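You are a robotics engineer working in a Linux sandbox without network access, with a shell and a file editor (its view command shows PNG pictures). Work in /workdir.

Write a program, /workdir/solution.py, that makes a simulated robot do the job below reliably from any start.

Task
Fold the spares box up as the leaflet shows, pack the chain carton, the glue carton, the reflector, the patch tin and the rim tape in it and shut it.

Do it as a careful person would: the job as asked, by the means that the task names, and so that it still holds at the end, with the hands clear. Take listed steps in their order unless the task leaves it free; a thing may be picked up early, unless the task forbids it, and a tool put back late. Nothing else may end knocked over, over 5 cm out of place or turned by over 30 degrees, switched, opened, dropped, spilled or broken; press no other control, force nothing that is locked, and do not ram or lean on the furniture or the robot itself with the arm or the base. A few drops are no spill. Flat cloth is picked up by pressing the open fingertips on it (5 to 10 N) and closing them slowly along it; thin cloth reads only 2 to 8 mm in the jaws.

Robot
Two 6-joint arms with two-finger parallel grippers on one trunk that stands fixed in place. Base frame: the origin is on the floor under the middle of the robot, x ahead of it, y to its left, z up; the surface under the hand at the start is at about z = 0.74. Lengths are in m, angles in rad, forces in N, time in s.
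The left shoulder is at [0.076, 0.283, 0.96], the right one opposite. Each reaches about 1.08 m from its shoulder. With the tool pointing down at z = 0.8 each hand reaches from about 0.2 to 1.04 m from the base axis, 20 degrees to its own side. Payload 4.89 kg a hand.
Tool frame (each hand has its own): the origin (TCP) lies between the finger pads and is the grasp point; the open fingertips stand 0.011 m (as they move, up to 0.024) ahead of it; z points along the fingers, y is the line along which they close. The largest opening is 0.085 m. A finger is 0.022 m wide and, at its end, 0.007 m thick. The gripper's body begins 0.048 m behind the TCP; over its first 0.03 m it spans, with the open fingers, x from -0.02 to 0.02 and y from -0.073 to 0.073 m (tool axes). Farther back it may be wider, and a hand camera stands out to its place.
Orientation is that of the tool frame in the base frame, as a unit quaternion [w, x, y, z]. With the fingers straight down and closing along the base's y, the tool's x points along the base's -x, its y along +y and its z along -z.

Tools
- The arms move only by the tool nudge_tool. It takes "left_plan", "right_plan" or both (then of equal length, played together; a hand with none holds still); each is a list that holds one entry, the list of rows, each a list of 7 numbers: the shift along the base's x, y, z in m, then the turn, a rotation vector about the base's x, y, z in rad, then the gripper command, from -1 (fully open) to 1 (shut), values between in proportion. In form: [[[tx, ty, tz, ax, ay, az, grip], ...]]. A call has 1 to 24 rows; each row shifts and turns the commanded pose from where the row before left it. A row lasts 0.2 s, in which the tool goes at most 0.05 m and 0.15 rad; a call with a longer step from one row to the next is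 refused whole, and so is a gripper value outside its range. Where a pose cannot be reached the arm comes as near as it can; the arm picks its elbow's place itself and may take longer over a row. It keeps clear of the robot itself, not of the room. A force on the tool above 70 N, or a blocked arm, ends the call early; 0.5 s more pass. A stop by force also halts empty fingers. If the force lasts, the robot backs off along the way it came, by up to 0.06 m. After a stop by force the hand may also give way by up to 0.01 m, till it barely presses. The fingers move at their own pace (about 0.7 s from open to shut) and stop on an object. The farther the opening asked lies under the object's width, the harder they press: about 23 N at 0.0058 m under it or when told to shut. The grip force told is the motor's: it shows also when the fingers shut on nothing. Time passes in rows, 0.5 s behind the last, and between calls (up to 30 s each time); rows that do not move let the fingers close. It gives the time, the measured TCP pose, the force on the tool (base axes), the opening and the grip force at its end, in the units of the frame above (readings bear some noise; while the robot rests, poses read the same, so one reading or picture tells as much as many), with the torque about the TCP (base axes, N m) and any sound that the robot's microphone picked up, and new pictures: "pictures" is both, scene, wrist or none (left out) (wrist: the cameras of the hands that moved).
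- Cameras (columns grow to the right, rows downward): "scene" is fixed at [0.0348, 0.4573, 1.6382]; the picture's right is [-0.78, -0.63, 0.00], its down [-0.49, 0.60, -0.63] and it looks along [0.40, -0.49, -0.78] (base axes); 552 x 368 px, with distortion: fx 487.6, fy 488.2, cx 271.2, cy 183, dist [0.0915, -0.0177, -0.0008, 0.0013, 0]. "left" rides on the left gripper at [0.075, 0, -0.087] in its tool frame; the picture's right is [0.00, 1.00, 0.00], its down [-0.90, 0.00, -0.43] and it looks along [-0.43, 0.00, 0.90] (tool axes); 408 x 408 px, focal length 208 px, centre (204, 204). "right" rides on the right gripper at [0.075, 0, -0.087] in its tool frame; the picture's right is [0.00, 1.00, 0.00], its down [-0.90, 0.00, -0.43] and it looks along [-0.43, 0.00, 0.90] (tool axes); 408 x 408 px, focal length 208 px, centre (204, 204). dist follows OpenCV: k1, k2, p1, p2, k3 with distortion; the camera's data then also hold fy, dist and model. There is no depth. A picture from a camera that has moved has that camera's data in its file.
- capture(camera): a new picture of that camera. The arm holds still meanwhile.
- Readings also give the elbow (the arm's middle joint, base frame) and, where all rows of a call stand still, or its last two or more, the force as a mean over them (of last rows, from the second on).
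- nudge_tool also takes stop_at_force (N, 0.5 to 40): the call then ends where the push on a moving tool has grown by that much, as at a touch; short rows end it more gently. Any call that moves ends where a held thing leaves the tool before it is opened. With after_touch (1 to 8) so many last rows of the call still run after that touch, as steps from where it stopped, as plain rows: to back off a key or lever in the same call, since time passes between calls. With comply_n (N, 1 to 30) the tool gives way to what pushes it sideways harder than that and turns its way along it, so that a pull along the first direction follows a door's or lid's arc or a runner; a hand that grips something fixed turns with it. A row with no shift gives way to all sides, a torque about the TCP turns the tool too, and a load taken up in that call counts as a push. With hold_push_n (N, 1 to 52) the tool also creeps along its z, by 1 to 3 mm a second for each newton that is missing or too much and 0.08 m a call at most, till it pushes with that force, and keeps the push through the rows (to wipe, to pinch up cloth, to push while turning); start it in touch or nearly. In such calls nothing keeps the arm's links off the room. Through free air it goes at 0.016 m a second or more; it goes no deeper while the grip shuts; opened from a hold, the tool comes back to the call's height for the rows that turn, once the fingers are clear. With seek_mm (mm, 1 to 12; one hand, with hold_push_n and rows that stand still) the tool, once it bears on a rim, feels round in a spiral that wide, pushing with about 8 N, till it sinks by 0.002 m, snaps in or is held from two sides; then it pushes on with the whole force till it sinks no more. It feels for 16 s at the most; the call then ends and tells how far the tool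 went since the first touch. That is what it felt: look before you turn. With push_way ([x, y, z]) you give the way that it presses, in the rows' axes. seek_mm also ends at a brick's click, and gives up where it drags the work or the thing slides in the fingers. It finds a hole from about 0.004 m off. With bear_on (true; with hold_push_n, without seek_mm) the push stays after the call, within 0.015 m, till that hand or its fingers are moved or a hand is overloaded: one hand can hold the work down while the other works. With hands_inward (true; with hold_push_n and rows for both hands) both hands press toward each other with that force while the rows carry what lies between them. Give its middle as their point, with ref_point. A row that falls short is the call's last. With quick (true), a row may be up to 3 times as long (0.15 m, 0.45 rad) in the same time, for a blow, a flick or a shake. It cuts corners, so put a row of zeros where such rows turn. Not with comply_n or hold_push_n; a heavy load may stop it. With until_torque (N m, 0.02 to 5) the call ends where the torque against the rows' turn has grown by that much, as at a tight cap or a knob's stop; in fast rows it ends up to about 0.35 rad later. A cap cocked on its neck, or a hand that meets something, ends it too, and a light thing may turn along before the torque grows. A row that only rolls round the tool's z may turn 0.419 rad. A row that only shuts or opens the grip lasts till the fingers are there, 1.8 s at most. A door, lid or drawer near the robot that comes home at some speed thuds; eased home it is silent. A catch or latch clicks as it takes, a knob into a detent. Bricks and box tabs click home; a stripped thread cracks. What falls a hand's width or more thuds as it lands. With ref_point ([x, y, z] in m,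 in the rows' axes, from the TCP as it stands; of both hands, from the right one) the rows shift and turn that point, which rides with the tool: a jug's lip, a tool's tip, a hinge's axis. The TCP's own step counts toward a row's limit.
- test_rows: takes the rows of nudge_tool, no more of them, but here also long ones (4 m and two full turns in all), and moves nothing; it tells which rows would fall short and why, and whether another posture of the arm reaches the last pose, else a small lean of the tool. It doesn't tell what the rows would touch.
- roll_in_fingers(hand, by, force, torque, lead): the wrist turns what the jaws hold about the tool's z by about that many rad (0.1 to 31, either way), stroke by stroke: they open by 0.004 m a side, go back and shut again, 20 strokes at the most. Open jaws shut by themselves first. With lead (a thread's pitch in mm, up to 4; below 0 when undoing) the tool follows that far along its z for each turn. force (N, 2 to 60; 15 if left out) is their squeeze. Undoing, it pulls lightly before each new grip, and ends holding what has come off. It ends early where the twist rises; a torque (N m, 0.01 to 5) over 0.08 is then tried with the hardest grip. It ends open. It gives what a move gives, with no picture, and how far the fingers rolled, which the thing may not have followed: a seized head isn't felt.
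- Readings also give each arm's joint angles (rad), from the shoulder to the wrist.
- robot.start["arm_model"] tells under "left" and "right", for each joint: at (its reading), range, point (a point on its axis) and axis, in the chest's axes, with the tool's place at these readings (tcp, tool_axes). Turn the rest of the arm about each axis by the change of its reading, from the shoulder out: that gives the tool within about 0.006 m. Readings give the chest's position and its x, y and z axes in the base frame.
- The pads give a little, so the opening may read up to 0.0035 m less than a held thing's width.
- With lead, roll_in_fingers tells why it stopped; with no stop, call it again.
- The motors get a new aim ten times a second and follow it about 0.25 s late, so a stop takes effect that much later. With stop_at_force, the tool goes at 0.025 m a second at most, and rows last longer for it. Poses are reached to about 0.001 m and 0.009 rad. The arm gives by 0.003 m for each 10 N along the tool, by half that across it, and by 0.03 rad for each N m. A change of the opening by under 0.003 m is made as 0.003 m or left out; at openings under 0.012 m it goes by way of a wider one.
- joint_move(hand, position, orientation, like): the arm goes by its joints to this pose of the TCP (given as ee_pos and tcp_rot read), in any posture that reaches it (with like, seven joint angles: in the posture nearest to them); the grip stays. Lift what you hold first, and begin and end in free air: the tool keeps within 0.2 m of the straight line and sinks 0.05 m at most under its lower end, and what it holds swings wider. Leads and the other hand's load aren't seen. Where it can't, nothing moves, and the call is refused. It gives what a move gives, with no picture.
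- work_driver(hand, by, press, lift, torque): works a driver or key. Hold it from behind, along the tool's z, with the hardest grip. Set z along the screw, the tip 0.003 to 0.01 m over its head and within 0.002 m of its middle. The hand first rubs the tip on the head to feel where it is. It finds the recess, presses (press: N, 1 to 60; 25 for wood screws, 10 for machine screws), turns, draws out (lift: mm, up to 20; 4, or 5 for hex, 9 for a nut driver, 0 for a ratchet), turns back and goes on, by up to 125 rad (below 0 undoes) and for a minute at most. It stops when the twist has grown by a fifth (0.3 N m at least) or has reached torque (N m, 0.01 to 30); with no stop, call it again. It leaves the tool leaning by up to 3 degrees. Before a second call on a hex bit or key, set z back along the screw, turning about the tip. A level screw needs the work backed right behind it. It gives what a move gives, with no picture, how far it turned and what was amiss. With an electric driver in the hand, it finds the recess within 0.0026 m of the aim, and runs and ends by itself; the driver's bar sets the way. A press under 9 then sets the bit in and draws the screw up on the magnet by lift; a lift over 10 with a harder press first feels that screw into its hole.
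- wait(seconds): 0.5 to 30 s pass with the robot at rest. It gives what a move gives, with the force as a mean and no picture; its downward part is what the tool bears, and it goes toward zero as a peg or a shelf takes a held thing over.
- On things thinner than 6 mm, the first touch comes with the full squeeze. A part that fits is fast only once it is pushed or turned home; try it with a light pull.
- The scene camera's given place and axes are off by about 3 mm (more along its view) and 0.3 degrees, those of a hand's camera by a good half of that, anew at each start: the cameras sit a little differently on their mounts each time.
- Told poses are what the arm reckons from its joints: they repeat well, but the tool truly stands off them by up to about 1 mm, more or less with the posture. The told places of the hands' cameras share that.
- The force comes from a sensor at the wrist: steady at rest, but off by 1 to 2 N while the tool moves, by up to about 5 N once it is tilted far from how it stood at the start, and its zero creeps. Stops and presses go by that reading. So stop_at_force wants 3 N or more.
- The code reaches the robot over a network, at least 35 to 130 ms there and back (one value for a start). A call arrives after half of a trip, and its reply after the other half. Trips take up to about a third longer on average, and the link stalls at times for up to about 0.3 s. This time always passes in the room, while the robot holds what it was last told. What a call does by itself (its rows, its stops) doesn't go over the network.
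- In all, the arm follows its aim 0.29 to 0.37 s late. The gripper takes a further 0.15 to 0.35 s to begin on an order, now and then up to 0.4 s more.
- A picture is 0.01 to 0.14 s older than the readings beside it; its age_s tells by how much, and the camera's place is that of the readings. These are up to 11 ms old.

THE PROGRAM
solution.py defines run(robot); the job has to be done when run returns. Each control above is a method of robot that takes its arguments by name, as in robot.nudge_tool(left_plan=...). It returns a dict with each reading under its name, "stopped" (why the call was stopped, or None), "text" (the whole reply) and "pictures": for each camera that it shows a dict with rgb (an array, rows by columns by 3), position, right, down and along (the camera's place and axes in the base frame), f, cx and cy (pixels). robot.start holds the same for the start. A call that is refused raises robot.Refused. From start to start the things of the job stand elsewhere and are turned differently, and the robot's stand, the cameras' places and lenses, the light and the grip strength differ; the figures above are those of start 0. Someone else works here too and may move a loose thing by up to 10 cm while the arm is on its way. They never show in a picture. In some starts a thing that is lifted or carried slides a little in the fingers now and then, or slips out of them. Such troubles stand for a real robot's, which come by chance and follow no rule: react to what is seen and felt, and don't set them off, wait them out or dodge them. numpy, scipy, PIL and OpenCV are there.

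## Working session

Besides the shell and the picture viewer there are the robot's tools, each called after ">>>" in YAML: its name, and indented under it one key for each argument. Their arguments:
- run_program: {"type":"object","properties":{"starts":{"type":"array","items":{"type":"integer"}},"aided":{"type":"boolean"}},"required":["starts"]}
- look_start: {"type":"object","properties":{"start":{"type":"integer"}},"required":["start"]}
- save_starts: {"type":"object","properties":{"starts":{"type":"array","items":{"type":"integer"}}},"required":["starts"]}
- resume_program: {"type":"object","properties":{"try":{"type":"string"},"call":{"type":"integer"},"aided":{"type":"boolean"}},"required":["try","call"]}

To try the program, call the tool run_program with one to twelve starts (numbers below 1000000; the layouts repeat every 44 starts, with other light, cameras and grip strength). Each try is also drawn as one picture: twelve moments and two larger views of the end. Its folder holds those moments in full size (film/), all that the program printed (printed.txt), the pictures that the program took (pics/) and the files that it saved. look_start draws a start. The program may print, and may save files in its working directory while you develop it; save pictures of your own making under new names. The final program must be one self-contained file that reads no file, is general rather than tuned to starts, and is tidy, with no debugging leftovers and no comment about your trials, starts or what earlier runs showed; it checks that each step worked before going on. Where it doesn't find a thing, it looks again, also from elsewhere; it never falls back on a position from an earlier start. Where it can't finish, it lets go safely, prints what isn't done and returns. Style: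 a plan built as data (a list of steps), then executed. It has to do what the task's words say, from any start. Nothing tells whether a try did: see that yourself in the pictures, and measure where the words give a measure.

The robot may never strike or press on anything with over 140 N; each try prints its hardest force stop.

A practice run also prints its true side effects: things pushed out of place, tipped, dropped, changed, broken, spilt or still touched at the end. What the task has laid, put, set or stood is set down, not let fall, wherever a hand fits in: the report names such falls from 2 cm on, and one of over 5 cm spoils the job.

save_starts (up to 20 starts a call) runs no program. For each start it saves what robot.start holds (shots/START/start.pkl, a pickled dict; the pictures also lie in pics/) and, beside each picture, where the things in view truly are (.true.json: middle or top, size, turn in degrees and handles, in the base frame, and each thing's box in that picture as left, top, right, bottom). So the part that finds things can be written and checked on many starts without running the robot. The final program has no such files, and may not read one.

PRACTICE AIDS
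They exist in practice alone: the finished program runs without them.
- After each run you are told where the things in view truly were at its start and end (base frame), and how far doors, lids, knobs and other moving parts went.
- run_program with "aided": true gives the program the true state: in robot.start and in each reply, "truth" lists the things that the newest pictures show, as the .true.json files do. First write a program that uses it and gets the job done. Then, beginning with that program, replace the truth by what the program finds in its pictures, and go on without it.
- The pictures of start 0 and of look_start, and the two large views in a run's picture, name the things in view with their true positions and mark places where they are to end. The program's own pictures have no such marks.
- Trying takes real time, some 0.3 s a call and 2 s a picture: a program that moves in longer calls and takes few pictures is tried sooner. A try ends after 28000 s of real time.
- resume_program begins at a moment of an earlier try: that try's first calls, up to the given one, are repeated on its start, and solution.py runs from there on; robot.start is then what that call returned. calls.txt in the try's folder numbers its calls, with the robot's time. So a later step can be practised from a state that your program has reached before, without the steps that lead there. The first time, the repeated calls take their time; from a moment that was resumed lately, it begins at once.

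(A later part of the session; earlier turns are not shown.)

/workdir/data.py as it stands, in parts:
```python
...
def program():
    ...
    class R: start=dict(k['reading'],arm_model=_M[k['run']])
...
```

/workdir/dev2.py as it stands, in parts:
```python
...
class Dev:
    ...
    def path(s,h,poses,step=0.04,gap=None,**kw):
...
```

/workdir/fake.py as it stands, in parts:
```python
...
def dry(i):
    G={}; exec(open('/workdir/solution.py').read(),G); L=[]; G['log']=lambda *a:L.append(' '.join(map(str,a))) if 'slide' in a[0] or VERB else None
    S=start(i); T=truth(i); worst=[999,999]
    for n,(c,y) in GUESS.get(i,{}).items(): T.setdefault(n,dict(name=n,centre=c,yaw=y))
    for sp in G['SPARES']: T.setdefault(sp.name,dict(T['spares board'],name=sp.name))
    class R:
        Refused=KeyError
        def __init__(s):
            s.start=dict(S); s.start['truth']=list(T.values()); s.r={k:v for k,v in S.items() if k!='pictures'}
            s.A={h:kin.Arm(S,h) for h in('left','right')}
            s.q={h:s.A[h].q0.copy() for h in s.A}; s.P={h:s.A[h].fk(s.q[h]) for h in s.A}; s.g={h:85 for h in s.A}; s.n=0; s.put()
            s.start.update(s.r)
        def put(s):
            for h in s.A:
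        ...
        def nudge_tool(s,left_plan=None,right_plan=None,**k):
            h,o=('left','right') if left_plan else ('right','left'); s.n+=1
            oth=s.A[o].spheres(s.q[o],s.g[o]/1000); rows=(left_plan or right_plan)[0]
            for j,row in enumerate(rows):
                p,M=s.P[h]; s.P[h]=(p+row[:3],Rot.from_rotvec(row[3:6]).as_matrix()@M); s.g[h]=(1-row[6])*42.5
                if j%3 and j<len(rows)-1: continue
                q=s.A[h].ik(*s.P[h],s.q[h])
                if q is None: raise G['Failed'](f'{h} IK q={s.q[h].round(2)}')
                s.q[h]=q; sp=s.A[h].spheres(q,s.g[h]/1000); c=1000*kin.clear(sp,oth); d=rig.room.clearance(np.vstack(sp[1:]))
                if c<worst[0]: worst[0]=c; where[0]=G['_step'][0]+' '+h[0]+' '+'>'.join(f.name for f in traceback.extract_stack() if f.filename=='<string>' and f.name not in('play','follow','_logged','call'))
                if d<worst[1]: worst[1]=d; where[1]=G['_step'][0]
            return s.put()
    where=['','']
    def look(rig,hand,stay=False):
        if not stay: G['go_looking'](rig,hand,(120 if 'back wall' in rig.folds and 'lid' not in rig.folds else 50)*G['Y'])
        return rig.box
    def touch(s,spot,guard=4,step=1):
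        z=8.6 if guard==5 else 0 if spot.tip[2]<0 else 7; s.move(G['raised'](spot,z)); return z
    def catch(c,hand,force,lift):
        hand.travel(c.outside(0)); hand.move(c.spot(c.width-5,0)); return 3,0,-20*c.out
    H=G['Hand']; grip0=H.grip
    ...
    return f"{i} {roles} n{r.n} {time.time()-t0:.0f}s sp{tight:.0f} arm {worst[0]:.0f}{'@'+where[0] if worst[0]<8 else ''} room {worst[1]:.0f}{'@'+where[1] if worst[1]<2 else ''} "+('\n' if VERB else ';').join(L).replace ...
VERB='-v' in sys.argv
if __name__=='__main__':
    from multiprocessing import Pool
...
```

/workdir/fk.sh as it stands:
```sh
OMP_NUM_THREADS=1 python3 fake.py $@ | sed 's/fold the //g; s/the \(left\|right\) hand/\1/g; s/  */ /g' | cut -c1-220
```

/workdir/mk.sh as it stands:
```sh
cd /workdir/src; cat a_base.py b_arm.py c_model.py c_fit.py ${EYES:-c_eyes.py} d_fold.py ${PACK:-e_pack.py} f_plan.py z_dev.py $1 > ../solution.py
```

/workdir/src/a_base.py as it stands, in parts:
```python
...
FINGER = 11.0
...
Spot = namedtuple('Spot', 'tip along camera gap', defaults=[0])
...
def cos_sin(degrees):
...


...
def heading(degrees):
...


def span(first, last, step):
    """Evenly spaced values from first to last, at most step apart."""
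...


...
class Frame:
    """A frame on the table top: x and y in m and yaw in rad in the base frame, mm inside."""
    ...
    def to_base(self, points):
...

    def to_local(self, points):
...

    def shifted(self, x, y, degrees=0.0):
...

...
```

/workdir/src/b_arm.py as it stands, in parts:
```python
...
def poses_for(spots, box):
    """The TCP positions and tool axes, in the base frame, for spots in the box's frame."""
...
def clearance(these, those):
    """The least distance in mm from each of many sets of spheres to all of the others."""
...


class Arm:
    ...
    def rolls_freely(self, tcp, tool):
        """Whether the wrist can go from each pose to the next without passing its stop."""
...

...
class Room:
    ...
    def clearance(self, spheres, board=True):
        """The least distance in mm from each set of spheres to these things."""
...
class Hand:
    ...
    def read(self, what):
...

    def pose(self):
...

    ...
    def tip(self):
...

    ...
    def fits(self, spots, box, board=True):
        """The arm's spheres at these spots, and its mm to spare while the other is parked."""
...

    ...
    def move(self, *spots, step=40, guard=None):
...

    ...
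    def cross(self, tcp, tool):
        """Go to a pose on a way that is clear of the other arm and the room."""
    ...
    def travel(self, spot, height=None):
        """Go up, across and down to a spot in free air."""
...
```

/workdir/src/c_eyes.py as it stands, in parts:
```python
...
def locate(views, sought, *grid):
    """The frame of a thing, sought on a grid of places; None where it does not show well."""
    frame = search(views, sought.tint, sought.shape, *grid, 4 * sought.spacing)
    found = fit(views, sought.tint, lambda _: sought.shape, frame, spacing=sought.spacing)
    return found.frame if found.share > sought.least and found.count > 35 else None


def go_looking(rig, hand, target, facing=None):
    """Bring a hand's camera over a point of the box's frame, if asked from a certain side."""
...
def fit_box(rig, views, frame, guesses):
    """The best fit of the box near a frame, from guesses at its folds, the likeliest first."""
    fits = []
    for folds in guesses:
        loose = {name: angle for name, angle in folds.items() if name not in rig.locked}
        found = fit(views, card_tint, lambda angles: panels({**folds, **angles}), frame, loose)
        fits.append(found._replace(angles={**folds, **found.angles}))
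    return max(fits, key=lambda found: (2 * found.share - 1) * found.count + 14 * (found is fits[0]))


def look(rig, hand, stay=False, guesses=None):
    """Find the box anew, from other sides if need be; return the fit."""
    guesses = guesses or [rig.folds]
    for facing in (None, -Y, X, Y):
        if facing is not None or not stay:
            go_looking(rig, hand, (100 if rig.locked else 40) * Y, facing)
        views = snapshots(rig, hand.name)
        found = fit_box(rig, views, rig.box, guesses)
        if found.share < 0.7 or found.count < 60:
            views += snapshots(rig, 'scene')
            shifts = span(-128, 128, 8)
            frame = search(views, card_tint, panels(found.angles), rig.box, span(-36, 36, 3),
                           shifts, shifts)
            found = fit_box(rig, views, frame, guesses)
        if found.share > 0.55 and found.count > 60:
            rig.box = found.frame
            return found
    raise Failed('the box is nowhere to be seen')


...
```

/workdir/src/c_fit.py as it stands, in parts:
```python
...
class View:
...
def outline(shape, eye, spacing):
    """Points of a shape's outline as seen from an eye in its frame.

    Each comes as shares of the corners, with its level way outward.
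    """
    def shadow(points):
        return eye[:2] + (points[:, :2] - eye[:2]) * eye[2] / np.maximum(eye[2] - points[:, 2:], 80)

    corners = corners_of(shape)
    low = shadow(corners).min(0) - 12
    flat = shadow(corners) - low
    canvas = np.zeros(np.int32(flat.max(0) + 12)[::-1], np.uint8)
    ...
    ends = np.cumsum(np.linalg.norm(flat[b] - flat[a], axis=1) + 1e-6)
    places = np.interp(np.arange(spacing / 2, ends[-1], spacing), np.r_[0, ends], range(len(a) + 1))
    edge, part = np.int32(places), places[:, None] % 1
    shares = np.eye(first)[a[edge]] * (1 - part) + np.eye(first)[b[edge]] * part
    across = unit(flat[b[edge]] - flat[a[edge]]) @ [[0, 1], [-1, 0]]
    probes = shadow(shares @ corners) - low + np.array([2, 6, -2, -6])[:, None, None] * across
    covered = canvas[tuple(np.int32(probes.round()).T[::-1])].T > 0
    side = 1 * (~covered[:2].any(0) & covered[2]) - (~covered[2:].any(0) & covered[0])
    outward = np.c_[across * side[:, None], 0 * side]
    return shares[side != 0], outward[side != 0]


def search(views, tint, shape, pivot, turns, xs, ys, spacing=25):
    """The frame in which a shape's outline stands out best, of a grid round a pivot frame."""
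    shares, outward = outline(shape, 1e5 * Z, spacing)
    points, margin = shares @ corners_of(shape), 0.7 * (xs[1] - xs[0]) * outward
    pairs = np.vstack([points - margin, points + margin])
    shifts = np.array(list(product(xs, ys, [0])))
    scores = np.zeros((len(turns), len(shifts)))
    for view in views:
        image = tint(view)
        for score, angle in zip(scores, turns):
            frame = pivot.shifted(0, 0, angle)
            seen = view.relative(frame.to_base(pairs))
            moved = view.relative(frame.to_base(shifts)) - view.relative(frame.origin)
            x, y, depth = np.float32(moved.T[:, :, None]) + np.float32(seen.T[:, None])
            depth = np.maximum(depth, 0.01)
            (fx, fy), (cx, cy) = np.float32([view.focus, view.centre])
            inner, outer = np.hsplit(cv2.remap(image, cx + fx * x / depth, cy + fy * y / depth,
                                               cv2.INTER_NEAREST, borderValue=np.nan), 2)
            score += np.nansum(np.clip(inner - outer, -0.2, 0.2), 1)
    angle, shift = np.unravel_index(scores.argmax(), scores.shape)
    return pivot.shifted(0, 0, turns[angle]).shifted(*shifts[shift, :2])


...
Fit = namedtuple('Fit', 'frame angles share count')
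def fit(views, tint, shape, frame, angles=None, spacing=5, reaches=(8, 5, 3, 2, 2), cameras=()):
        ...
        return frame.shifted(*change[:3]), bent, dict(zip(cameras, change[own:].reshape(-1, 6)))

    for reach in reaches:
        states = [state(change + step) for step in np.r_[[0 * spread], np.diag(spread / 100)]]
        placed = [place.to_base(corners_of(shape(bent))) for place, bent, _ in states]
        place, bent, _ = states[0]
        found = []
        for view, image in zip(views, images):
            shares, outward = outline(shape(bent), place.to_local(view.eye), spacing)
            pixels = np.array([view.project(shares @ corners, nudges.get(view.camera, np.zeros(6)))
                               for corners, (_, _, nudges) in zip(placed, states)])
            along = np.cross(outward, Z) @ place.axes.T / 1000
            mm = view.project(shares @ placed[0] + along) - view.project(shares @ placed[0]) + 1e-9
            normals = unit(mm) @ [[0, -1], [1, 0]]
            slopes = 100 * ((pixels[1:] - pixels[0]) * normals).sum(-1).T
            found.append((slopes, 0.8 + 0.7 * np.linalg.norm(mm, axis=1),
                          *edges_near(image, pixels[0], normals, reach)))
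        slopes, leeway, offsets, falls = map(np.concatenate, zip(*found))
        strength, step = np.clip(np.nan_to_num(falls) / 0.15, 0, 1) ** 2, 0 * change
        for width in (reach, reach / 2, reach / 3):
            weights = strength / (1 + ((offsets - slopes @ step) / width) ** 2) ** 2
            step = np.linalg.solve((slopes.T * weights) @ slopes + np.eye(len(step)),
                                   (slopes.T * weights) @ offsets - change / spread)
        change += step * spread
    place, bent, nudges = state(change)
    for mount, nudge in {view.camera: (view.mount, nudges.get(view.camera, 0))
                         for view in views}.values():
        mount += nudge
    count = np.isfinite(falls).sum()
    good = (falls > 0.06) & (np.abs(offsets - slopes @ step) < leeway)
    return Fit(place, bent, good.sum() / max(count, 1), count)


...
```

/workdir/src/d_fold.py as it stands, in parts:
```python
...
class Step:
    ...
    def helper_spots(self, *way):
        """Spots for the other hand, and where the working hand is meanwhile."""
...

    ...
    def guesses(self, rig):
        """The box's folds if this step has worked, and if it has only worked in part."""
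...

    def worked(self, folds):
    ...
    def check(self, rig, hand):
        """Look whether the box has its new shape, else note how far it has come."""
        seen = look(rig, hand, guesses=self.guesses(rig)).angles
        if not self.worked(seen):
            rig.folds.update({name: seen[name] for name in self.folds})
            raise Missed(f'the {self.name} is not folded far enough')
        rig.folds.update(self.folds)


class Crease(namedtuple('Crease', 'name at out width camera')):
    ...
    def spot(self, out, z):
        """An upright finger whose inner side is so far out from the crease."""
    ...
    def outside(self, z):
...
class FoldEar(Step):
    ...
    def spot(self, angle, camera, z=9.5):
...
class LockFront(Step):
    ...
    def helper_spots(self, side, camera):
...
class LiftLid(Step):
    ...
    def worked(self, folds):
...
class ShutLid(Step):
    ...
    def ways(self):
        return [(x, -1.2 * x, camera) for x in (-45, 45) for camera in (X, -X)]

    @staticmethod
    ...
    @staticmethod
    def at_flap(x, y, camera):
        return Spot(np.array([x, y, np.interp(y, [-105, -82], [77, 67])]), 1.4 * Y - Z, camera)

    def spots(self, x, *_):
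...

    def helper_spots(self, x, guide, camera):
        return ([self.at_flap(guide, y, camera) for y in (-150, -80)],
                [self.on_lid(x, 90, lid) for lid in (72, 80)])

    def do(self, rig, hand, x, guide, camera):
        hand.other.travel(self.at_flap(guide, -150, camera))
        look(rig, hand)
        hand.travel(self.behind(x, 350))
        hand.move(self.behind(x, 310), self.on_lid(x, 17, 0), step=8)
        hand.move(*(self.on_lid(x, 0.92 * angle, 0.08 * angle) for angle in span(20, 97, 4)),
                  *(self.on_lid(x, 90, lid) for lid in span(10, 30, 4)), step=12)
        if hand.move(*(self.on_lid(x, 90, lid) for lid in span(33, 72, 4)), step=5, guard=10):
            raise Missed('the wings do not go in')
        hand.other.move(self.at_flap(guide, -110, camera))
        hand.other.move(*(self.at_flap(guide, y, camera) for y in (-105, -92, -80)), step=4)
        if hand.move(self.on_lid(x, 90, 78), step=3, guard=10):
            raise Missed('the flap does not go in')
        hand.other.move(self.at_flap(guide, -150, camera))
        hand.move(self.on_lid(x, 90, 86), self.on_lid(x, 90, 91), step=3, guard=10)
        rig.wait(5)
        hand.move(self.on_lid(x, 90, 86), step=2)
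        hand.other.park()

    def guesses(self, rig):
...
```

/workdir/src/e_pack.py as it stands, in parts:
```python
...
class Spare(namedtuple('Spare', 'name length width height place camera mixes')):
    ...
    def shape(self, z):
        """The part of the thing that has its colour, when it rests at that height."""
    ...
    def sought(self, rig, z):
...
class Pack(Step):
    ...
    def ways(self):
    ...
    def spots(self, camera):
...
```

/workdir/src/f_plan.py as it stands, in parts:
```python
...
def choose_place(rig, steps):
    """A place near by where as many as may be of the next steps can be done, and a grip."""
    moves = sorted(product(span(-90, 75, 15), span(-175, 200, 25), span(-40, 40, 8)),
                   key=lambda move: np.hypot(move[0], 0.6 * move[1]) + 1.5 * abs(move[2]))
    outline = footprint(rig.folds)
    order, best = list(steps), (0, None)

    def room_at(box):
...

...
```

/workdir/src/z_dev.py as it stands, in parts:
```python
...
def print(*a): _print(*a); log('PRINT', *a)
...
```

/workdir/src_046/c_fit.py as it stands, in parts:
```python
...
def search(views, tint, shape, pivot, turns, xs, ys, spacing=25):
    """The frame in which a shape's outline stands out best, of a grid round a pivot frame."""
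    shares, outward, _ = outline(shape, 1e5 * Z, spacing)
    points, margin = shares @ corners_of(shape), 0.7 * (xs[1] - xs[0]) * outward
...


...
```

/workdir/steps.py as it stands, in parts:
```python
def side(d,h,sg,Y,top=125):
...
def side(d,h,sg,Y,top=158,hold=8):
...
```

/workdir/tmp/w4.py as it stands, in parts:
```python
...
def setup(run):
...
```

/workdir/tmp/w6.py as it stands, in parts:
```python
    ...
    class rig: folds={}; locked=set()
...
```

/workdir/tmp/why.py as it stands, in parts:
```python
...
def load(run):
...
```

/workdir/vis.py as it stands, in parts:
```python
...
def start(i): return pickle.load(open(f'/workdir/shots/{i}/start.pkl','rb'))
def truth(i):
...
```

View /workdir/tmp/a.png

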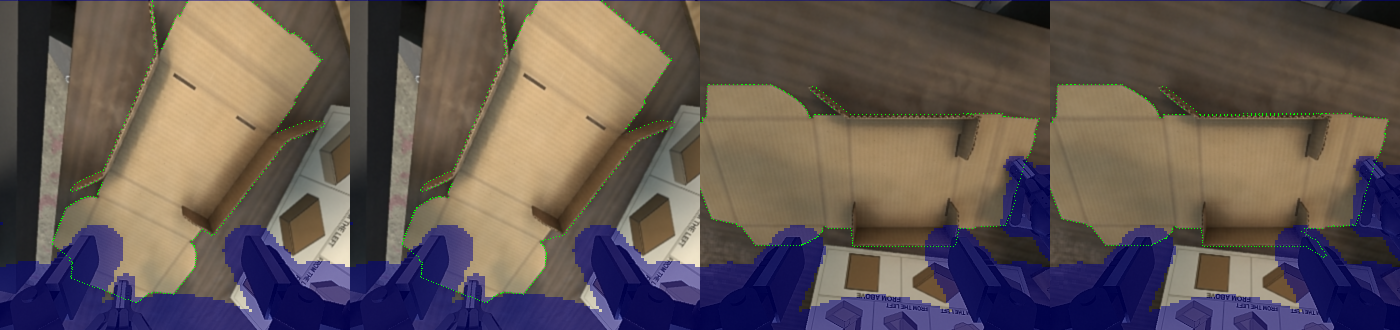

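```bash
cd /workdir && python3 - <<'E'
def sub(f,a,b,n=1):
    s=open(f).read(); assert s.count(a)>=1,(f,a); open(f,'w').write(s.replace(a,b) if n==0 else s.replace(a,b,n))
f='src/c_fit.py'
sub(f,'''    outward = np.c_[across * side[:, None], 0 * side]
    return shares[side != 0], outward[side != 0]
''','''    shares, outward = shares[side != 0], (across * side[:, None])[side != 0]
    beside = shadow(shares @ corners) + spacing * outward
    crowd = np.maximum(1 - cdist(beside, beside) / max(spacing, 4) / 2, 0).sum(1)
    return shares, np.c_[outward, 0 * crowd], 2 / crowd
''')
sub(f,"Each comes as shares of the corners, with its level way outward.","Each comes as shares of the corners, with its level way outward and a weight, which is\n    less where edges coincide.")
sub(f,"shares, outward = outline(shape, 1e5","shares, outward, _ = outline(shape, 1e5")
sub(f,"shares, outward = outline(shape(bent)","shares, outward, worth = outline(shape(bent)")
sub(f,"found.append((slopes, 0.8 +","found.append((slopes, worth, 0.8 +")
sub(f,"slopes, leeway, offsets, falls =","slopes, worth, leeway, offsets, falls =")
sub(f,"count = np.isfinite(falls).sum()","count = worth @ np.isfinite(falls)")
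sub(f,"good.sum() / max(count, 1), count","worth @ good / max(count, 1), round(count)")
sub('data.py',"sh,out=","sh,out,_=")
sub('src/c_eyes.py',"found.count > 35","found.count > 20")
sub('src/c_eyes.py',"found.count < 60","found.count < 50"); sub('src/c_eyes.py',"found.count > 60","found.count >= 50")
sub('src/c_eyes.py',"+ 14 * (found","+ 10 * (found")
sub('src/d_fold.py','''        if not self.worked(seen):
''','''        if not self.worked(seen):
            camera = hand.pose()[1][:, 0] @ rig.box.axes
            go_looking(rig, hand, 40 * Y, np.cross(camera, Z) * hand.arm.side)
            seen = look(rig, hand, stay=True, guesses=self.guesses(rig)).angles
        if not self.worked(seen):
''')
E
sh mk.sh; python3 tmp/w6.py
```

```text
046_start19 false alarms:  
   not done: ns0 ns1 fs-1 fs-0 fs0 fs1 ffe-33 ffe-33 nbe-35 nbe-35 nfe91 nfe91 fw3 fw3 fW1 fW2 nW16 nW4
046_start0 false alarms:  
   not done: ns0 ns1 fs2 fs-0 fs1 fs11 fbe-34 fbe-34 nfe-37 nfe-38 nfe-38 nfe-38 fw0 fw1 fW90 fW-0 fW1 fW-0 fW2 fW0 nW10 nW13
046_start10 false alarms:  
   not done: ns1 ns1 fs0 fs83 fbe-37 fbe-37 ffe-37 ffe-37 ffe-37 ffe-37 nbe-37 nbe-37 nbe-37 nbe-37
```

```bash
cd /workdir && python3 - <<'E'
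s=open('fake.py').read()
a=s.index("    where=['','']"); b=s.index("VERB='-v'")
s=s[:a]+'''    where=['','']; Frame=G['Frame']; Fit=G['Fit']; A={k.replace('spares box ',''):v for k,v in T.items()}; box0=G['frame_from'](A)
    def locate(views,sought,*grid):
        if sought.name=='blank': return box0
        if sought.name=='table': return Frame(*TABLES[i])
        if sought.name=='board': t=T['spares board']; return Frame(*t['centre'][:2],np.radians(t['yaw']))
        t=T['box leaflet']; a=np.radians(t['yaw']); f=Frame(*t['centre'][:2],a)
        if f.to_local(box0.origin)[1]>0: f=Frame(*t['centre'][:2],a+np.pi)
        return f.shifted(0,-96.5)
    ON={'glue carton':(4,42,-4),'reflector':(-42,-22,5),'rim tape':(-30,-100,0),'chain carton':(0,112,3),'patch tin':(45,-40,10)}
    def sight(rig,view,spare,near,reach): rig.spares[spare.name]=rig.room.board.shifted(*ON[spare.name]); return True
    def touch(s,spot,guard=4,step=1):
        if guard==6: s.move(spot); return None
        z=8.6 if guard==5 else 0 if spot.tip[2]<0 else 7; s.move(G['raised'](spot,z)); return z
    def catch(c,hand,force,lift):
        hand.travel(c.outside(0)); hand.move(c.spot(c.width-5,0)); return 3,0,-20*c.out
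    class V:
        def hide(*a): pass
    H=G['Hand']; grip0=H.grip
    def grip(s,gap): grip0(s,gap); s.rig.clicks=2; return max(gap,3)
    G.update(locate=locate,sight=sight,snapshots=lambda rig,*c:[V() for _ in c],fit=lambda v,t,sh,frame,angles=None,**k:Fit(frame,angles or {},1,200),look=G['_look'],check_pinch=lambda *a:None,print=lambda *a:L.append(' '.join(a)) if 'folded, packed' not in a[0] else 0)
    H.touch=touch; H.force=lambda s:np.zeros(3); G['Crease'].catch=catch; H.grip=grip; H.bear=lambda *a:None; G['Pack'].check_held=lambda *a:None
    H.opening=lambda s:max(9,1000*float(s.read('finger_gap')))
    r=R(); t0=time.time(); roles=['']; tight=[99]; prep=G['_prepare']
    def prepare(rg,todo):
        G['_step'][0]='pre '+todo[0].title; k=len(L); step,setup=prep(rg,todo); G['_step'][0]=step.title; roles[0]+='|'*(len(L)>k)+setup.hand.name[0]; tight[0]=min(tight[0],setup.spare)
        if VERB: L.append(step.title+' '+G['brief'](setup))
        return step,setup
    G['prepare']=prepare; G['_run'](r)
    if 'Stopped' in ''.join(L): L[-1]=L[-1].split('. Not done')[0]+' @'+G['_step'][0]
    return f"{i} {roles[0]} n{r.n} {time.time()-t0:.0f}s sp{tight[0]:.0f} arm {worst[0]:.0f}{'@'+where[0] if worst[0]<8 else ''} room {worst[1]:.0f}{'@'+where[1] if worst[1]<2 else ''} "+('\\n' if VERB else ';').join(L).replace('  slide ','').replace('.]',']').replace('. ',' ')
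import pickle
TABLES=pickle.load(open('/workdir/tmp/tables.pkl','rb'))
'''+s[b:]
s=s.replace("d=rig.room.clearance(np.vstack(sp[1:]))","d=G['_RIG'][0].room.clearance(np.vstack(sp[1:]),False)")
s=s.replace("    for sp in G['SPARES']: T.setdefault(sp.name,dict(T['spares board'],name=sp.name))\n","")
open('fake.py','w').write(s)
E
cat > tmp/w8.py <<'E'
import sys; sys.path.insert(0,'/workdir')
from data import *
from vis import truth
G=program(); Frame=G['Frame']; rooms=pickle.load(open('/workdir/tmp/rooms.pkl','rb')); out=[]; bad=[]
for i in range(44):
    T=truth(i); tb=Frame(*rooms[i]['table']); b=tb.to_local(T['spares box']['centre']); l=tb.to_local(Frame(*rooms[i]['leaflet']).origin); yaw=np.degrees(tb.place[2])
    ok=135<b[0]<235 and -670<b[1]<-500 and 365<l[0]<435 and min(abs(yaw),abs(yaw-45))<2
    if not ok: bad.append(i); lf=rooms[i]['leaflet']; tb=Frame(lf[0]-0.40,lf[1]+0.59,0)
    out.append(tb.place.tolist())
print(bad,[np.round(out[i][:2],2).tolist() for i in bad]); pickle.dump(out,open('/workdir/tmp/tables.pkl','wb'))
E
python3 tmp/w8.py; time sh fk.sh 0 10 19 35
```

```text
[2, 9, 10, 16, 22, 23, 25, 26, 30, 33, 38, 39] [[0.35, 0.38], [0.3, 0.41], [0.19, 0.32], [0.24, 0.43], [0.21, 0.59], [0.31, 0.38], [0.25, 0.4], [0.24, 0.47], [0.27, 0.51], [0.29, 0.25], [0.19, 0.53], [0.31, 0.41]]
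0 l|llll|rllrrrrrrlr|rrr n415 13s sp4 arm 16 room 8 l [ 30 -75] 0;l [-0 50] 0;l [-60 -75] 0
10 lrrrl|rllrrrrrr|rrrrr n400 8s sp2 arm 14 room 10 r [-90 200] 24;r [ 30 -50] 0
19 r|rrlrll|l|rrrrrrrrrr n400 17s sp6 arm 26 room 27 r [ 45 -50] 16;r [ 0 25] 0;r [ -45 -100] -24;Stopped, as there is no room for the hands at the box @pre shut the lid
35 lllrl|rll|rrrrrrrrrr n362 13s sp6 arm 20 room 12 r [30 25] 0;r [ -45 -100] -24;Stopped, as there is no room for the hands at the box @pre shut the lid
real	0m26.983s
user	0m50.769s
sys	0m0.310s
```

```bash
cd /workdir && cat > tmp/w9.py <<'E'
import sys; sys.path.insert(0,'/workdir')
from data import *
from vis import start,truth
import json
G=program(); globals().update({k:G[k] for k in 'Frame Spot X Y Z heading poses_for clearance'.split()})
S=start(19); st=json.load(open('/workdir/runs/046_start19/states.json'))[-1]
class R: start=S
rig=G['Rig'](R); rig.room.table=Frame(*pickle.load(open('/workdir/tmp/tables.pkl','rb'))[19]); rig.room.leaflet=Frame(*st['leaflet']); rig.room.board=Frame(*st['board']); box=Frame(*st['box'])
print(box.place, rig.room.table.to_local(box.origin))
for mv in ((0,0,0),(0,100,0),(0,200,0),(-60,200,0)):
  b=box.shifted(*mv); out=[]
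  for a in (-30,0,30,50):
    for cam in (X,-X):
        sp=[Spot(np.array([54,y,z]),1.4*heading(90+a)-Z,cam) for y,z in ((-150,77),(-80,67))]
        s,e=rig.left.arm.shape(*poses_for(sp,b),0); out.append(f'{a}:{e.min():.0f}/{rig.room.clearance(s[:,3:]).min():.0f}')
  print(mv,*out)
E
python3 tmp/w9.py
```

```text
[ 0.7  -0.14  3.48] [ 157.48 -515.31    0.  ]
(0, 0, 0) -30:237/8 -30:13/8 0:215/15 0:94/15 30:178/29 30:133/29 50:184/33 50:136/33
(0, 100, 0) -30:175/39 -30:47/39 0:236/37 0:118/37 30:208/39 30:146/39 50:213/43 50:146/43
(0, 200, 0) -30:91/81 -30:75/81 0:147/58 0:134/58 30:156/48 30:155/48 50:132/67 50:132/67
(-60, 200, 0) -30:57/65 -30:57/65 0:117/60 0:117/60 30:132/48 30:132/48 50:112/50 50:112/50
```

```bash
cd /workdir && cat > tmp/w10.py <<'E'
import sys; sys.path.insert(0,'/workdir'); import os
src=open('/workdir/fake.py').read().replace("if __name__=='__main__':","if 0:").replace("    if 'Stopped' in","    globals()['GG']=G\n    if 'Stopped' in")
exec(src); print(dry(int(sys.argv[1]))[:100]); G=GG; rig=G['_RIG'][0]; st=G['PLAN'][-1]; np.set_printoptions(precision=2)
print(rig.box.place, rig.room.table.to_local(rig.box.origin))
for mv in ((0,0,0),(0,100,0),(-40,100,0),(0,100,20),(0,100,-20)):
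  box=rig.box.shifted(*mv); out=[]
  for way in st.ways():
    h=rig.right; sp=st.spots(*way); sp+=[G['raised'](sp[e],160) for e in (0,-1)]; arm,spare=h.fits(sp,box); hs,mw=st.helper_spots(*way); helper,room=h.other.fits(hs,box)
    out.append(f"{spare.min():.0f}@{spare.argmin()},{room.min():.0f},{G['clearance'](helper,h.fits(mw,box)[0]).min()-12:.0f},{int(h.arm.rolls_freely(*G['poses_for'](sp[:-2],box)))}")
  print(mv,*out)
E
python3 tmp/w10.py 19; python3 tmp/w10.py 35
```

```text
19 r|rrlrll|l|rrrrrrrrrr n400 17s sp6 arm 26 room 27 r [ 45 -50] 16;r [ 0 25] 0;r [ -45 -100] -24;St
[ 0.71 -0.13  3.48] [ 169.82 -514.78    0.  ]
(0, 0, 0) -34@6,3,63,1 -34@6,3,59,1 35@6,-20,59,1 35@6,-20,63,1
(0, 100, 0) -96@6,34,63,1 -96@6,34,59,1 -31@6,34,59,1 -31@6,34,63,1
(-40, 100, 0) -127@6,34,63,1 -127@6,34,59,1 -60@6,27,59,1 -60@6,27,63,1
(0, 100, 20) -231@6,34,63,1 -231@6,34,59,1 -179@6,33,59,1 -179@6,33,63,1
(0, 100, -20) 69@6,34,63,1 69@6,27,59,1 92@0,22,59,1 92@0,21,63,1
35 lllrl|rll|rrrrrrrrrr n362 13s sp6 arm 20 room 12 r [30 25] 0;r [ -45 -100] -24;Stopped, as there 
[ 0.68 -0.11  3.53] [ 165.69 -476.78    0.  ]
(0, 0, 0) -28@6,11,63,1 -28@6,11,59,1 40@6,-39,59,1 40@6,-39,63,1
(0, 100, 0) -92@6,30,63,1 -92@6,30,59,1 -28@6,24,59,1 -28@6,24,63,1
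(-40, 100, 0) -121@6,34,63,1 -121@6,34,59,1 -56@6,10,59,1 -56@6,10,63,1
(0, 100, 20) -224@6,34,63,1 -224@6,34,59,1 -172@6,34,59,1 -172@6,34,63,1
(0, 100, -20) 71@6,19,63,1 71@6,19,59,1 92@0,4,59,1 92@0,4,63,1
```

```bash
cd /workdir && cat > tmp/w11.py <<'E'
exec(open('/workdir/tmp/w10.py').read().split("print(rig.box.place")[0])
from itertools import product
out=G['footprint'](rig.folds); span=G['span']; n=0
for mv in product(span(-90,75,15),span(-175,200,25),span(-40,40,8)):
    box=rig.box.shifted(*mv); room=rig.room.clearance(np.c_[box.to_base(out),np.zeros(len(out))]); sup=rig.room.table.to_local(box.to_base([[101,-91,0],[101,91,0],[50,230,0],[10,360,0]]))[:,0].min()-10
    if room<6 or sup<0: continue
    S=[s.spare for s in G['setups'](rig,st,box)]; n+=1
    if S: print(mv,round(room),round(sup),round(max(S)),end='; ')
print(n, rig.room.table.to_local(rig.room.leaflet.origin), np.degrees(rig.room.leaflet.place[2]),rig.room.table.to_local(rig.room.board.origin))
E
python3 tmp/w11.py 19 | sed 's/np.float64//g; s/\.0)//g; s/(//g' | cut -c1-900
```

```text
19 r|rrlrll|l|rrrrrrrrrr n400 18s sp6 arm 26 room 27 r [ 45 -50] 16;r [ 0 25] 0;r [ -45 -100] -24;St
428 [ 413.03 -566.44    0.  ] -46.0 [ 219.33 -221.76    0.  ]
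```

```bash
cd /workdir && python3 - <<'E'
def sub(f,a,b,n=1):
    s=open(f).read(); assert s.count(a)>=1,(f,a); open(f,'w').write(s.replace(a,b) if n==0 else s.replace(a,b,n))
f='src/d_fold.py'
sub(f,"        return [(x, -1.2 * x, camera) for x in (-45, 45) for camera in (X, -X)]\n",
"""        return [(x, (-1.2 * x, skew, side)) for skew in (0, 30, -30) for x in (-45, 45)
                for side in (1, -1)]
""")
sub(f,'''    def at_flap(x, y, camera):
        return Spot(np.array([x, y, np.interp(y, [-105, -82], [77, 67])]), 1.4 * Y - Z, camera)
''','''    def at_flap(y, x, skew, side):
        """A leaning finger that has pushed the flap's edge to y, from straight or askew."""
        z = np.interp(y, [-105, -82], [77, 67])
        return Spot(np.array([x, y - FINGER * abs(cos_sin(skew)[1]), z]),
                    1.4 * heading(90 + skew) - Z, side * heading(skew))
''')
s=open(f).read()
s=s.replace("x, guide, camera):","x, guide):").replace("self.at_flap(guide, y, camera)","self.at_flap(y, *guide)").replace("self.at_flap(guide, -150, camera)","self.at_flap(-150, *guide)").replace("self.at_flap(guide, -110, camera)","self.at_flap(-110, *guide)")
open(f,'w').write(s)
E
sh mk.sh; time sh fk.sh | sed 's/Stopped, as //'
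```

```text
0 l|llll|rllrrrrrrlr|rrr n415 13s sp4 arm 16 room 8 l [ 30 -75] 0;l [-0 50] 0;l [-30 -75] 8
1 l|lrrllllrrrrrrrr|rrr n388 6s sp7 arm 16 room 15 l [-60 -25] -8;l [0 0] -16
2 rrrrrlllrrrlrlrr|lrr n386 4s sp4 arm 15 room 18 l [ -0 -50] 0
3 rrrrrlllrrrrllrr|lrr n389 4s sp4 arm 16 room 10 l [ 0 -50] 0
4 r|lrrllllrrrrrrrr|rrr n383 6s sp3 arm 14 room 14 r [ -15 -100] 0;l [0 0] -16
5 llrll|lllrrrrrlrr|rrr n388 4s sp7 arm 19 room 18 l [0 0] 8;l [0 0] -16
6 lrlrl|rllrrrrrrrr|rrr n401 6s sp3 arm 14 room 11 r [-90 150] 32;r [0 0] -8
7 rllll|lllrllrrrrr|rrr n379 5s sp0 arm 13 room 3 l [-60 0] 0;l [-15 0] 8
8 llrlrlllrlrrrrrr|rrr n387 4s sp3 arm 14 room 11 l [0 0] -8
9 rrrrrlllrllrlrlr|lrr n397 4s sp17 arm 27 room 36 l [ -0 -50] 0
10 lrrrl|rllrrrrrr|rrrrr n400 7s sp2 arm 14 room 10 r [-90 200] 24;r [ 30 -50] 0
11 rllll|lllrlrrrrrr|rrr n394 6s sp3 arm 28 room 7 l [-45 25] -16;l [-15 50] 16
12 lrlrllllrlrrrrrr|rrr n378 4s sp1 arm 14 room 4 l [0 0] 16
13 rlrrllllrlrrrrrr|rrr n368 3s sp7 arm 24 room 21 l [0 0] 8
14 l|lrlr|lllrrrrrrrr|rrr n416 9s sp4 arm 23 room 10 l [ 30 150] 24;r [0 0] -32;r [0 0] 8
15 r|rrrrlllrllrrrrr|rrr n396 7s sp4 arm 16 room 9 l [45 -0] -8;l [0 0] 24
16 lrrrl|lllrrrrrrrr|rrr n408 4s sp3 arm 14 room 14 l [-15 -25] 0;l [0 0] 24
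17 rlrlrlllrrrrrrrrrrr n382 3s sp12 arm 24 room 22 
18 llrrrl|llrrrrrrrrrrr n382 4s sp3 arm 14 room 20 l [ 0 25] 0
19 r|rrlrll|l|rrrrrrrrrrr n421 10s sp6 arm 26 room 17 r [ 45 -50] 16;r [ 0 25] 0;r [ -45 -100] -24
20 lrrrr|lll|rrrrrrrrrrr n405 5s sp5 arm 22 room 8 l [-15 -25] 0;l [0 0] 32
21 lllll|lllrrrrrrr|rrrr n395 8s sp9 arm 24 room 12 l [-45 0] 8;l [ 0 100] 0
22 l|rlrl|lllrrrrllrr|rrr n417 10s sp4 arm 16 room 23 l [ 0 100] 8;l [-30 -75] 0;l [0 0] 32
23 rrrrllllrrrrlrrr|rrr n387 4s sp4 arm 16 room 10 l [0 0] 24
24 lrrrllllrrrrrrrr|rrr n367 3s sp1 arm 11 room 22 l [0 0] 16
25 llrrl|lllrrrrrrrr|rrr n407 5s sp2 arm 16 room 18 l [-30 -75] 0;l [0 0] 24
26 l|lllllllrrrrrrrr|rrr n377 9s sp3 arm 15 room 7 l [ 45 -50] 8;l [0 0] 8
27 lrrrl|rllrrrrrr|rrrrr n390 7s sp3 arm 14 room 15 r [-90 125] 32;r [ -0 -50] -8
28 rllrlll|lrrrrlllr|lrr n409 5s sp2 arm 14 room 5 l [0 0] -8;l [-15 -50] 0
29 llrrl|lllrrrrrrr|rrrr n405 6s sp3 arm 14 room 15 l [-45 -25] 16;l [30 75] 8
30 rllrrl|llrllrlrllrrr n390 4s sp3 arm 14 room 22 l [ 0 25] 0
31 rlllllllrllrrrrrrrr n345 3s sp3 arm 14 room 13 
32 lllll|lllrrrrrrrr|rrr n393 6s sp2 arm 14 room 5 l [-15 -50] 0;l [ -15 -100] 0
33 llrrl|lllrrrrrrrr|rrr n391 4s sp3 arm 14 room 11 l [-15 -50] 16;r [0 0] 8
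34 l|llrl|rrrrrrrrr|rrrrr n415 9s sp7 arm 19 room 12 l [-15 -0] -24;l [-75 125] 40;r [0 0] -16
35 lllrl|rll|rrrrrrrrrrr n383 7s sp6 arm 20 room 12 r [30 25] 0;r [ -45 -100] -24
36 rrrrrl|llrrrrrrrr|rrr n395 4s sp3 arm 14 room 8 l [-0 25] 0;l [-15 -25] 0
37 r|lrrl|rrrrrrrrrrrrrr n408 8s sp3 arm 14 room 7 l [-45 -25] 0;l [-45 75] 40
38 l|rlrllllrrrl n265 18s sp8 arm 24 room 13 l [-45 -0] 0;there is no room for the hands at the box @pre pack the patch tin
39 lllrrlllrlrrrrrrrrr n366 3s sp1 arm 14 room 4 
40 lrrrrlllrrrrrrrrrrr n353 3s sp3 arm 14 room 13 
41 lrrrrlllrrrrrrrrrrr n364 3s sp3 arm 14 room 9 
42 r|lrlr|lllrrrrrrrr|rrr n420 10s sp6 arm 16 room 24 l [ 60 175] 16;r [0 0] -40;r [0 0] 24
43 lrrrllll|rlrrrrrlrrr n377 5s sp6 arm 20 room 11 l [-30 -50] 0
real	2m13.886s
user	4m20.501s
sys	0m1.129s
```

```bash
cd /workdir && echo "LAST = 0" > tmp/extra.py && sh mk.sh /workdir/tmp/extra.py
```

```text
(no output)
```

>>> run_program:
  starts: [46,53,54,60,66,67,69,70,74,77,82,83]
  aided: true

```text
start 46: the program ran to its end; ended at 47 s after 17 calls; force stops 0; side effects: none; picture: runs/048_start46/film.png
truly, at the start (base frame, m): spares box middle [0.529, -0.238, 0.741], turned 149.0 degrees; chain carton middle [0.683, 0.068, 0.76], turned -175.0 degrees; spares box inside top [0.528, -0.239, 0.743], turned 149.0 degrees; glue carton middle [0.677, 0.137, 0.759], turned 178.0 degrees; reflector middle [0.72, 0.203, 0.758], turned -173.0 degrees; patch tin middle [0.633, 0.218, 0.758], turned -168.0 degrees; rim tape middle [0.705, 0.281, 0.757], turned -178.0 degrees; spares box front wall middle [0.59, -0.136, 0.741], turned to -0.0 degrees (shut 90.0, open 0.0); spares box wall top middle [0.605, -0.11, 0.741], turned to -0.0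 degrees (shut 90.0, open 0.0); spares box right side middle [0.419, -0.172, 0.741], turned to 0.0 degrees (shut 90.0, open 0.0); spares box right front ear middle [0.479, -0.071, 0.741], turned to -0.0 degrees (shut 90.0, open 0.0); spares box inner wall middle [0.62, -0.085, 0.741], turned to -0.0 degrees (shut 90.0, open 0.0); spares box left side middle [0.64, -0.303, 0.741], turned to 0.0 degrees (shut 90.0, open 0.0); spares box back wall middle [0.469, -0.339, 0.741], turned to -0.0 degrees (shut 90.0, open 0.0); spares box left front ear middle [0.699, -0.202, 0.741], turned to -0.0 degrees (shut 90.0, open 0.0); spares box right back ear middle [0.359, -0.273, 0.741], turned to 0.0 degrees (shut 90.0, open 0.0)
truly, at the end (base frame, m): spares box middle [0.529, -0.238, 0.741], turned 149.0 degrees; chain carton middle [0.683, 0.068, 0.76], turned -175.0 degrees; spares box inside top [0.528, -0.239, 0.743], turned 149.0 degrees; glue carton middle [0.677, 0.137, 0.759], turned 178.0 degrees; reflector middle [0.72, 0.203, 0.758], turned -173.0 degrees; patch tin middle [0.633, 0.218, 0.758], turned -168.0 degrees; rim tape middle [0.705, 0.281, 0.757], turned -178.0 degrees; spares box lid flap middle [0.356, -0.53, 0.741], turned to 0.0 degrees (shut 90.0, open 0.0); spares box lid middle [0.412, -0.437, 0.741], turned to -0.0 degrees (shut 90.0, open 0.0); spares box left lid wing middle [0.511, -0.5, 0.741], turned to 0.0 degrees (shut 90.0, open 0.0); spares box right lid wing middle [0.308, -0.38, 0.741], turned to 0.0 degrees (shut 90.0, open 0.0); spares box back wall middle [0.469, -0.339, 0.741], turned to -0.0 degrees (shut 90.0, open 0.0)
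truly, parts that move: spares box front wall turns from 90 (shut) to 0 (open) degrees: -0 at the start, -0 to -0 on the way, -0 at the end; spares box wall top turns from 90 (shut) to 0 (open) degrees: -0 at the start, -0 to -0 on the way, -0 at the end; spares box right side turns from 90 (shut) to 0 (open) degrees: 0 at the start, 0 to 0 on the way, 0 at the end; spares box right front ear turns from 90 (shut) to 0 (open) degrees: -0 at the start, -0 to -0 on the way, -0 at the end; spares box inner wall turns from 90 (shut) to 0 (open) degrees: -0 at the start, -0 to -0 on the way, -0 at the end; spares box left side turns from 90 (shut) to 0 (open) degrees: 0 at the start, 0 to 0 on the way, 0 at the end; spares box back wall turns from 90 (shut) to 0 (open) degrees: -0 at the start, -0 to -0 on the way, -0 at the end; spares box left front ear turns from 90 (shut) to 0 (open) degrees: -0 at the start, -0 to -0 on the way, -0 at the end
Stopped, as the table is nowhere to be seen. Not done: fold the near side up; fold the far side up; fold the far back ear in; fold the far front ear in; fold the near back ear in; fold the near front ear in; fold the front wall up; fold the wall top over and the inner wall down; fold the back wall up; pack the chain carton; pack the glue carton; pack the reflector; pack the patch tin; pack the rim tape; fold the far wing up; fold the near wing up; fold the flap up; lift the lid; shut the lid

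start 53: the program ran to its end; ended at 59 s after 20 calls; force stops 0; side effects: none; picture: runs/048_start53/film.png
truly, at the start (base frame, m): spares box middle [0.425, -0.044, 0.741], turned 175.0 degrees; chain carton middle [0.591, 0.396, 0.76], turned 23.0 degrees; spares box inside top [0.425, -0.045, 0.743], turned 175.0 degrees; glue carton middle [0.618, 0.331, 0.759], turned 16.0 degrees; reflector middle [0.596, 0.255, 0.758], turned 25.0 degrees; patch tin middle [0.684, 0.267, 0.758], turned 30.0 degrees; rim tape middle [0.633, 0.186, 0.757], turned 20.0 degrees; spares box left side middle [0.553, -0.055, 0.741], turned to 0.0 degrees (shut 90.0, open 0.0); spares box left front ear middle [0.564, 0.062, 0.741], turned to -0.0 degrees (shut 90.0, open 0.0); spares box left back ear middle [0.542, -0.172, 0.741], turned to 0.0 degrees (shut 90.0, open 0.0); spares box front wall middle [0.436, 0.074, 0.741], turned to -0.0 degrees (shut 90.0, open 0.0); spares box wall top middle [0.439, 0.104, 0.741], turned to -0.0 degrees (shut 90.0, open 0.0); box leaflet middle [0.799, -0.179, 0.873], turned -90.0 degrees; spares box inner wall middle [0.442, 0.133, 0.741], turned to -0.0 degrees (shut 90.0, open 0.0); spares box back wall middle [0.415, -0.161, 0.741], turned to -0.0 degrees (shut 90.0, open 0.0); spares box right side middle [0.298, -0.032, 0.741], turned to -0.0 degrees (shut 90.0, open 0.0)
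truly, at the end (base frame, m): spares box middle [0.425, -0.044, 0.741], turned 175.0 degrees; chain carton middle [0.591, 0.396, 0.76], turned 23.0 degrees; spares box inside top [0.425, -0.045, 0.743], turned 175.0 degrees; glue carton middle [0.618, 0.331, 0.759], turned 16.0 degrees; reflector middle [0.596, 0.255, 0.758], turned 25.0 degrees; patch tin middle [0.684, 0.267, 0.758], turned 30.0 degrees; rim tape middle [0.633, 0.186, 0.757], turned 20.0 degrees; spares box lid flap middle [0.394, -0.382, 0.741], turned to 0.0 degrees (shut 90.0, open 0.0)
truly, parts that move: spares box left side turns from 90 (shut) to 0 (open) degrees: 0 at the start, 0 to 0 on the way, 0 at the end; spares box left front ear turns from 90 (shut) to 0 (open) degrees: -0 at the start, -0 to -0 on the way, -0 at the end; spares box left back ear turns from 90 (shut) to 0 (open) degrees: 0 at the start, 0 to 0 on the way, 0 at the end; spares box front wall turns from 90 (shut) to 0 (open) degrees: -0 at the start, -0 to -0 on the way, -0 at the end; spares box wall top turns from 90 (shut) to 0 (open) degrees: -0 at the start, -0 to -0 on the way, -0 at the end; spares box inner wall turns from 90 (shut) to 0 (open) degrees: -0 at the start, -0 to -0 on the way, -0 at the end; spares box back wall turns from 90 (shut) to 0 (open) degrees: -0 at the start, -0 to -0 on the way, -0 at the end; spares box right side turns from 90 (shut) to 0 (open) degrees: -0 at the start, -0 to -0 on the way, -0 at the end
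Stopped, as the table is nowhere to be seen. Not done: fold the near side up; fold the far side up; fold the far back ear in; fold the far front ear in; fold the near back ear in; fold the near front ear in; fold the front wall up; fold the wall top over and the inner wall down; fold the back wall up; pack the chain carton; pack the glue carton; pack the reflector; pack the patch tin; pack the rim tape; fold the far wing up; fold the near wing up; fold the flap up; lift the lid; shut the lid

start 54: the program ran to its end; ended at 58 s after 25 calls; force stops 0; side effects: none; picture: runs/048_start54/film.png
truly, at the start (base frame, m): spares box middle [0.396, -0.201, 0.741], turned 169.0 degrees; chain carton middle [0.433, 0.185, 0.76], turned 58.0 degrees; spares box inside top [0.396, -0.203, 0.743], turned 169.0 degrees; glue carton middle [0.492, 0.148, 0.759], turned 51.0 degrees; reflector middle [0.518, 0.074, 0.758], turned 60.0 degrees; patch tin middle [0.583, 0.135, 0.758], turned 65.0 degrees; rim tape middle [0.589, 0.039, 0.757], turned 55.0 degrees; box leaflet middle [0.687, -0.267, 0.873], turned -86.0 degrees; spares board middle [0.524, 0.121, 0.744], turned 55.0 degrees; spares box left side middle [0.522, -0.226, 0.741], turned to 0.0 degrees (shut 90.0, open 0.0); spares box left back ear middle [0.499, -0.341, 0.741], turned to 0.0 degrees (shut 90.0, open 0.0); spares box left front ear middle [0.545, -0.111, 0.741], turned to -0.0 degrees (shut 90.0, open 0.0); spares box inner wall middle [0.431, -0.027, 0.741], turned to -0.0 degrees (shut 90.0, open 0.0); spares box wall top middle [0.425, -0.056, 0.741], turned to -0.0 degrees (shut 90.0, open 0.0); spares box left lid wing middle [0.466, -0.454, 0.741], turned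 to 0.0 degrees (shut 90.0, open 0.0); spares box back wall middle [0.373, -0.317, 0.741], turned to -0.0 degrees (shut 90.0, open 0.0)
truly, at the end (base frame, m): spares box middle [0.396, -0.201, 0.741], turned 169.0 degrees; chain carton middle [0.433, 0.185, 0.76], turned 58.0 degrees; spares box inside top [0.396, -0.203, 0.743], turned 169.0 degrees; glue carton middle [0.492, 0.148, 0.759], turned 51.0 degrees; reflector middle [0.518, 0.074, 0.758], turned 60.0 degrees; patch tin middle [0.583, 0.135, 0.758], turned 65.0 degrees; rim tape middle [0.589, 0.039, 0.757], turned 55.0 degrees; spares board middle [0.524, 0.121, 0.744], turned 55.0 degrees; spares box inner wall middle [0.431, -0.027, 0.741], turned to -0.0 degrees (shut 90.0, open 0.0); spares box wall top middle [0.425, -0.056, 0.741], turned to -0.0 degrees (shut 90.0, open 0.0); spares box lid flap middle [0.331, -0.535, 0.741], turned to 0.0 degrees (shut 90.0, open 0.0); spares box front wall middle [0.419, -0.085, 0.741], turned to -0.0 degrees (shut 90.0, open 0.0); spares box left front ear middle [0.545, -0.111, 0.741], turned to -0.0 degrees (shut 90.0, open 0.0); spares box lid middle [0.352, -0.428, 0.741], turned to 0.0 degrees (shut 90.0, open 0.0); spares box right front ear middle [0.294, -0.061, 0.741], turned to -0.0 degrees (shut 90.0, open 0.0); spares box left lid wing middle [0.466, -0.454, 0.741], turned to 0.0 degrees (shut 90.0, open 0.0)
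truly, parts that move: spares box left side turns from 90 (shut) to 0 (open) degrees: 0 at the start, 0 to 0 on the way, 0 at the end; spares box left back ear turns from 90 (shut) to 0 (open) degrees: 0 at the start, 0 to 0 on the way, 0 at the end; spares box left front ear turns from 90 (shut) to 0 (open) degrees: -0 at the start, -0 to -0 on the way, -0 at the end; spares box inner wall turns from 90 (shut) to 0 (open) degrees: -0 at the start, -0 to -0 on the way, -0 at the end; spares box wall top turns from 90 (shut) to 0 (open) degrees: -0 at the start, -0 to -0 on the way, -0 at the end; spares box left lid wing turns from 90 (shut) to 0 (open) degrees: 0 at the start, 0 to 0 on the way, 0 at the end; spares box back wall turns from 90 (shut) to 0 (open) degrees: -0 at the start, -0 to -0 on the way, -0 at the end; spares box front wall turns from 90 (shut) to 0 (open) degrees: -0 at the start, -0 to -0 on the way, -0 at the end
Stopped, as LAST. Not done: fold the near side up; fold the far side up; fold the far back ear in; fold the far front ear in; fold the near back ear in; fold the near front ear in; fold the front wall up; fold the wall top over and the inner wall down; fold the back wall up; pack the chain carton; pack the glue carton; pack the reflector; pack the patch tin; pack the rim tape; fold the far wing up; fold the near wing up; fold the flap up; lift the lid; shut the lid

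start 60: the program ran to its end; ended at 81 s after 35 calls; force stops 0; side effects: none; picture: runs/048_start60/film.png
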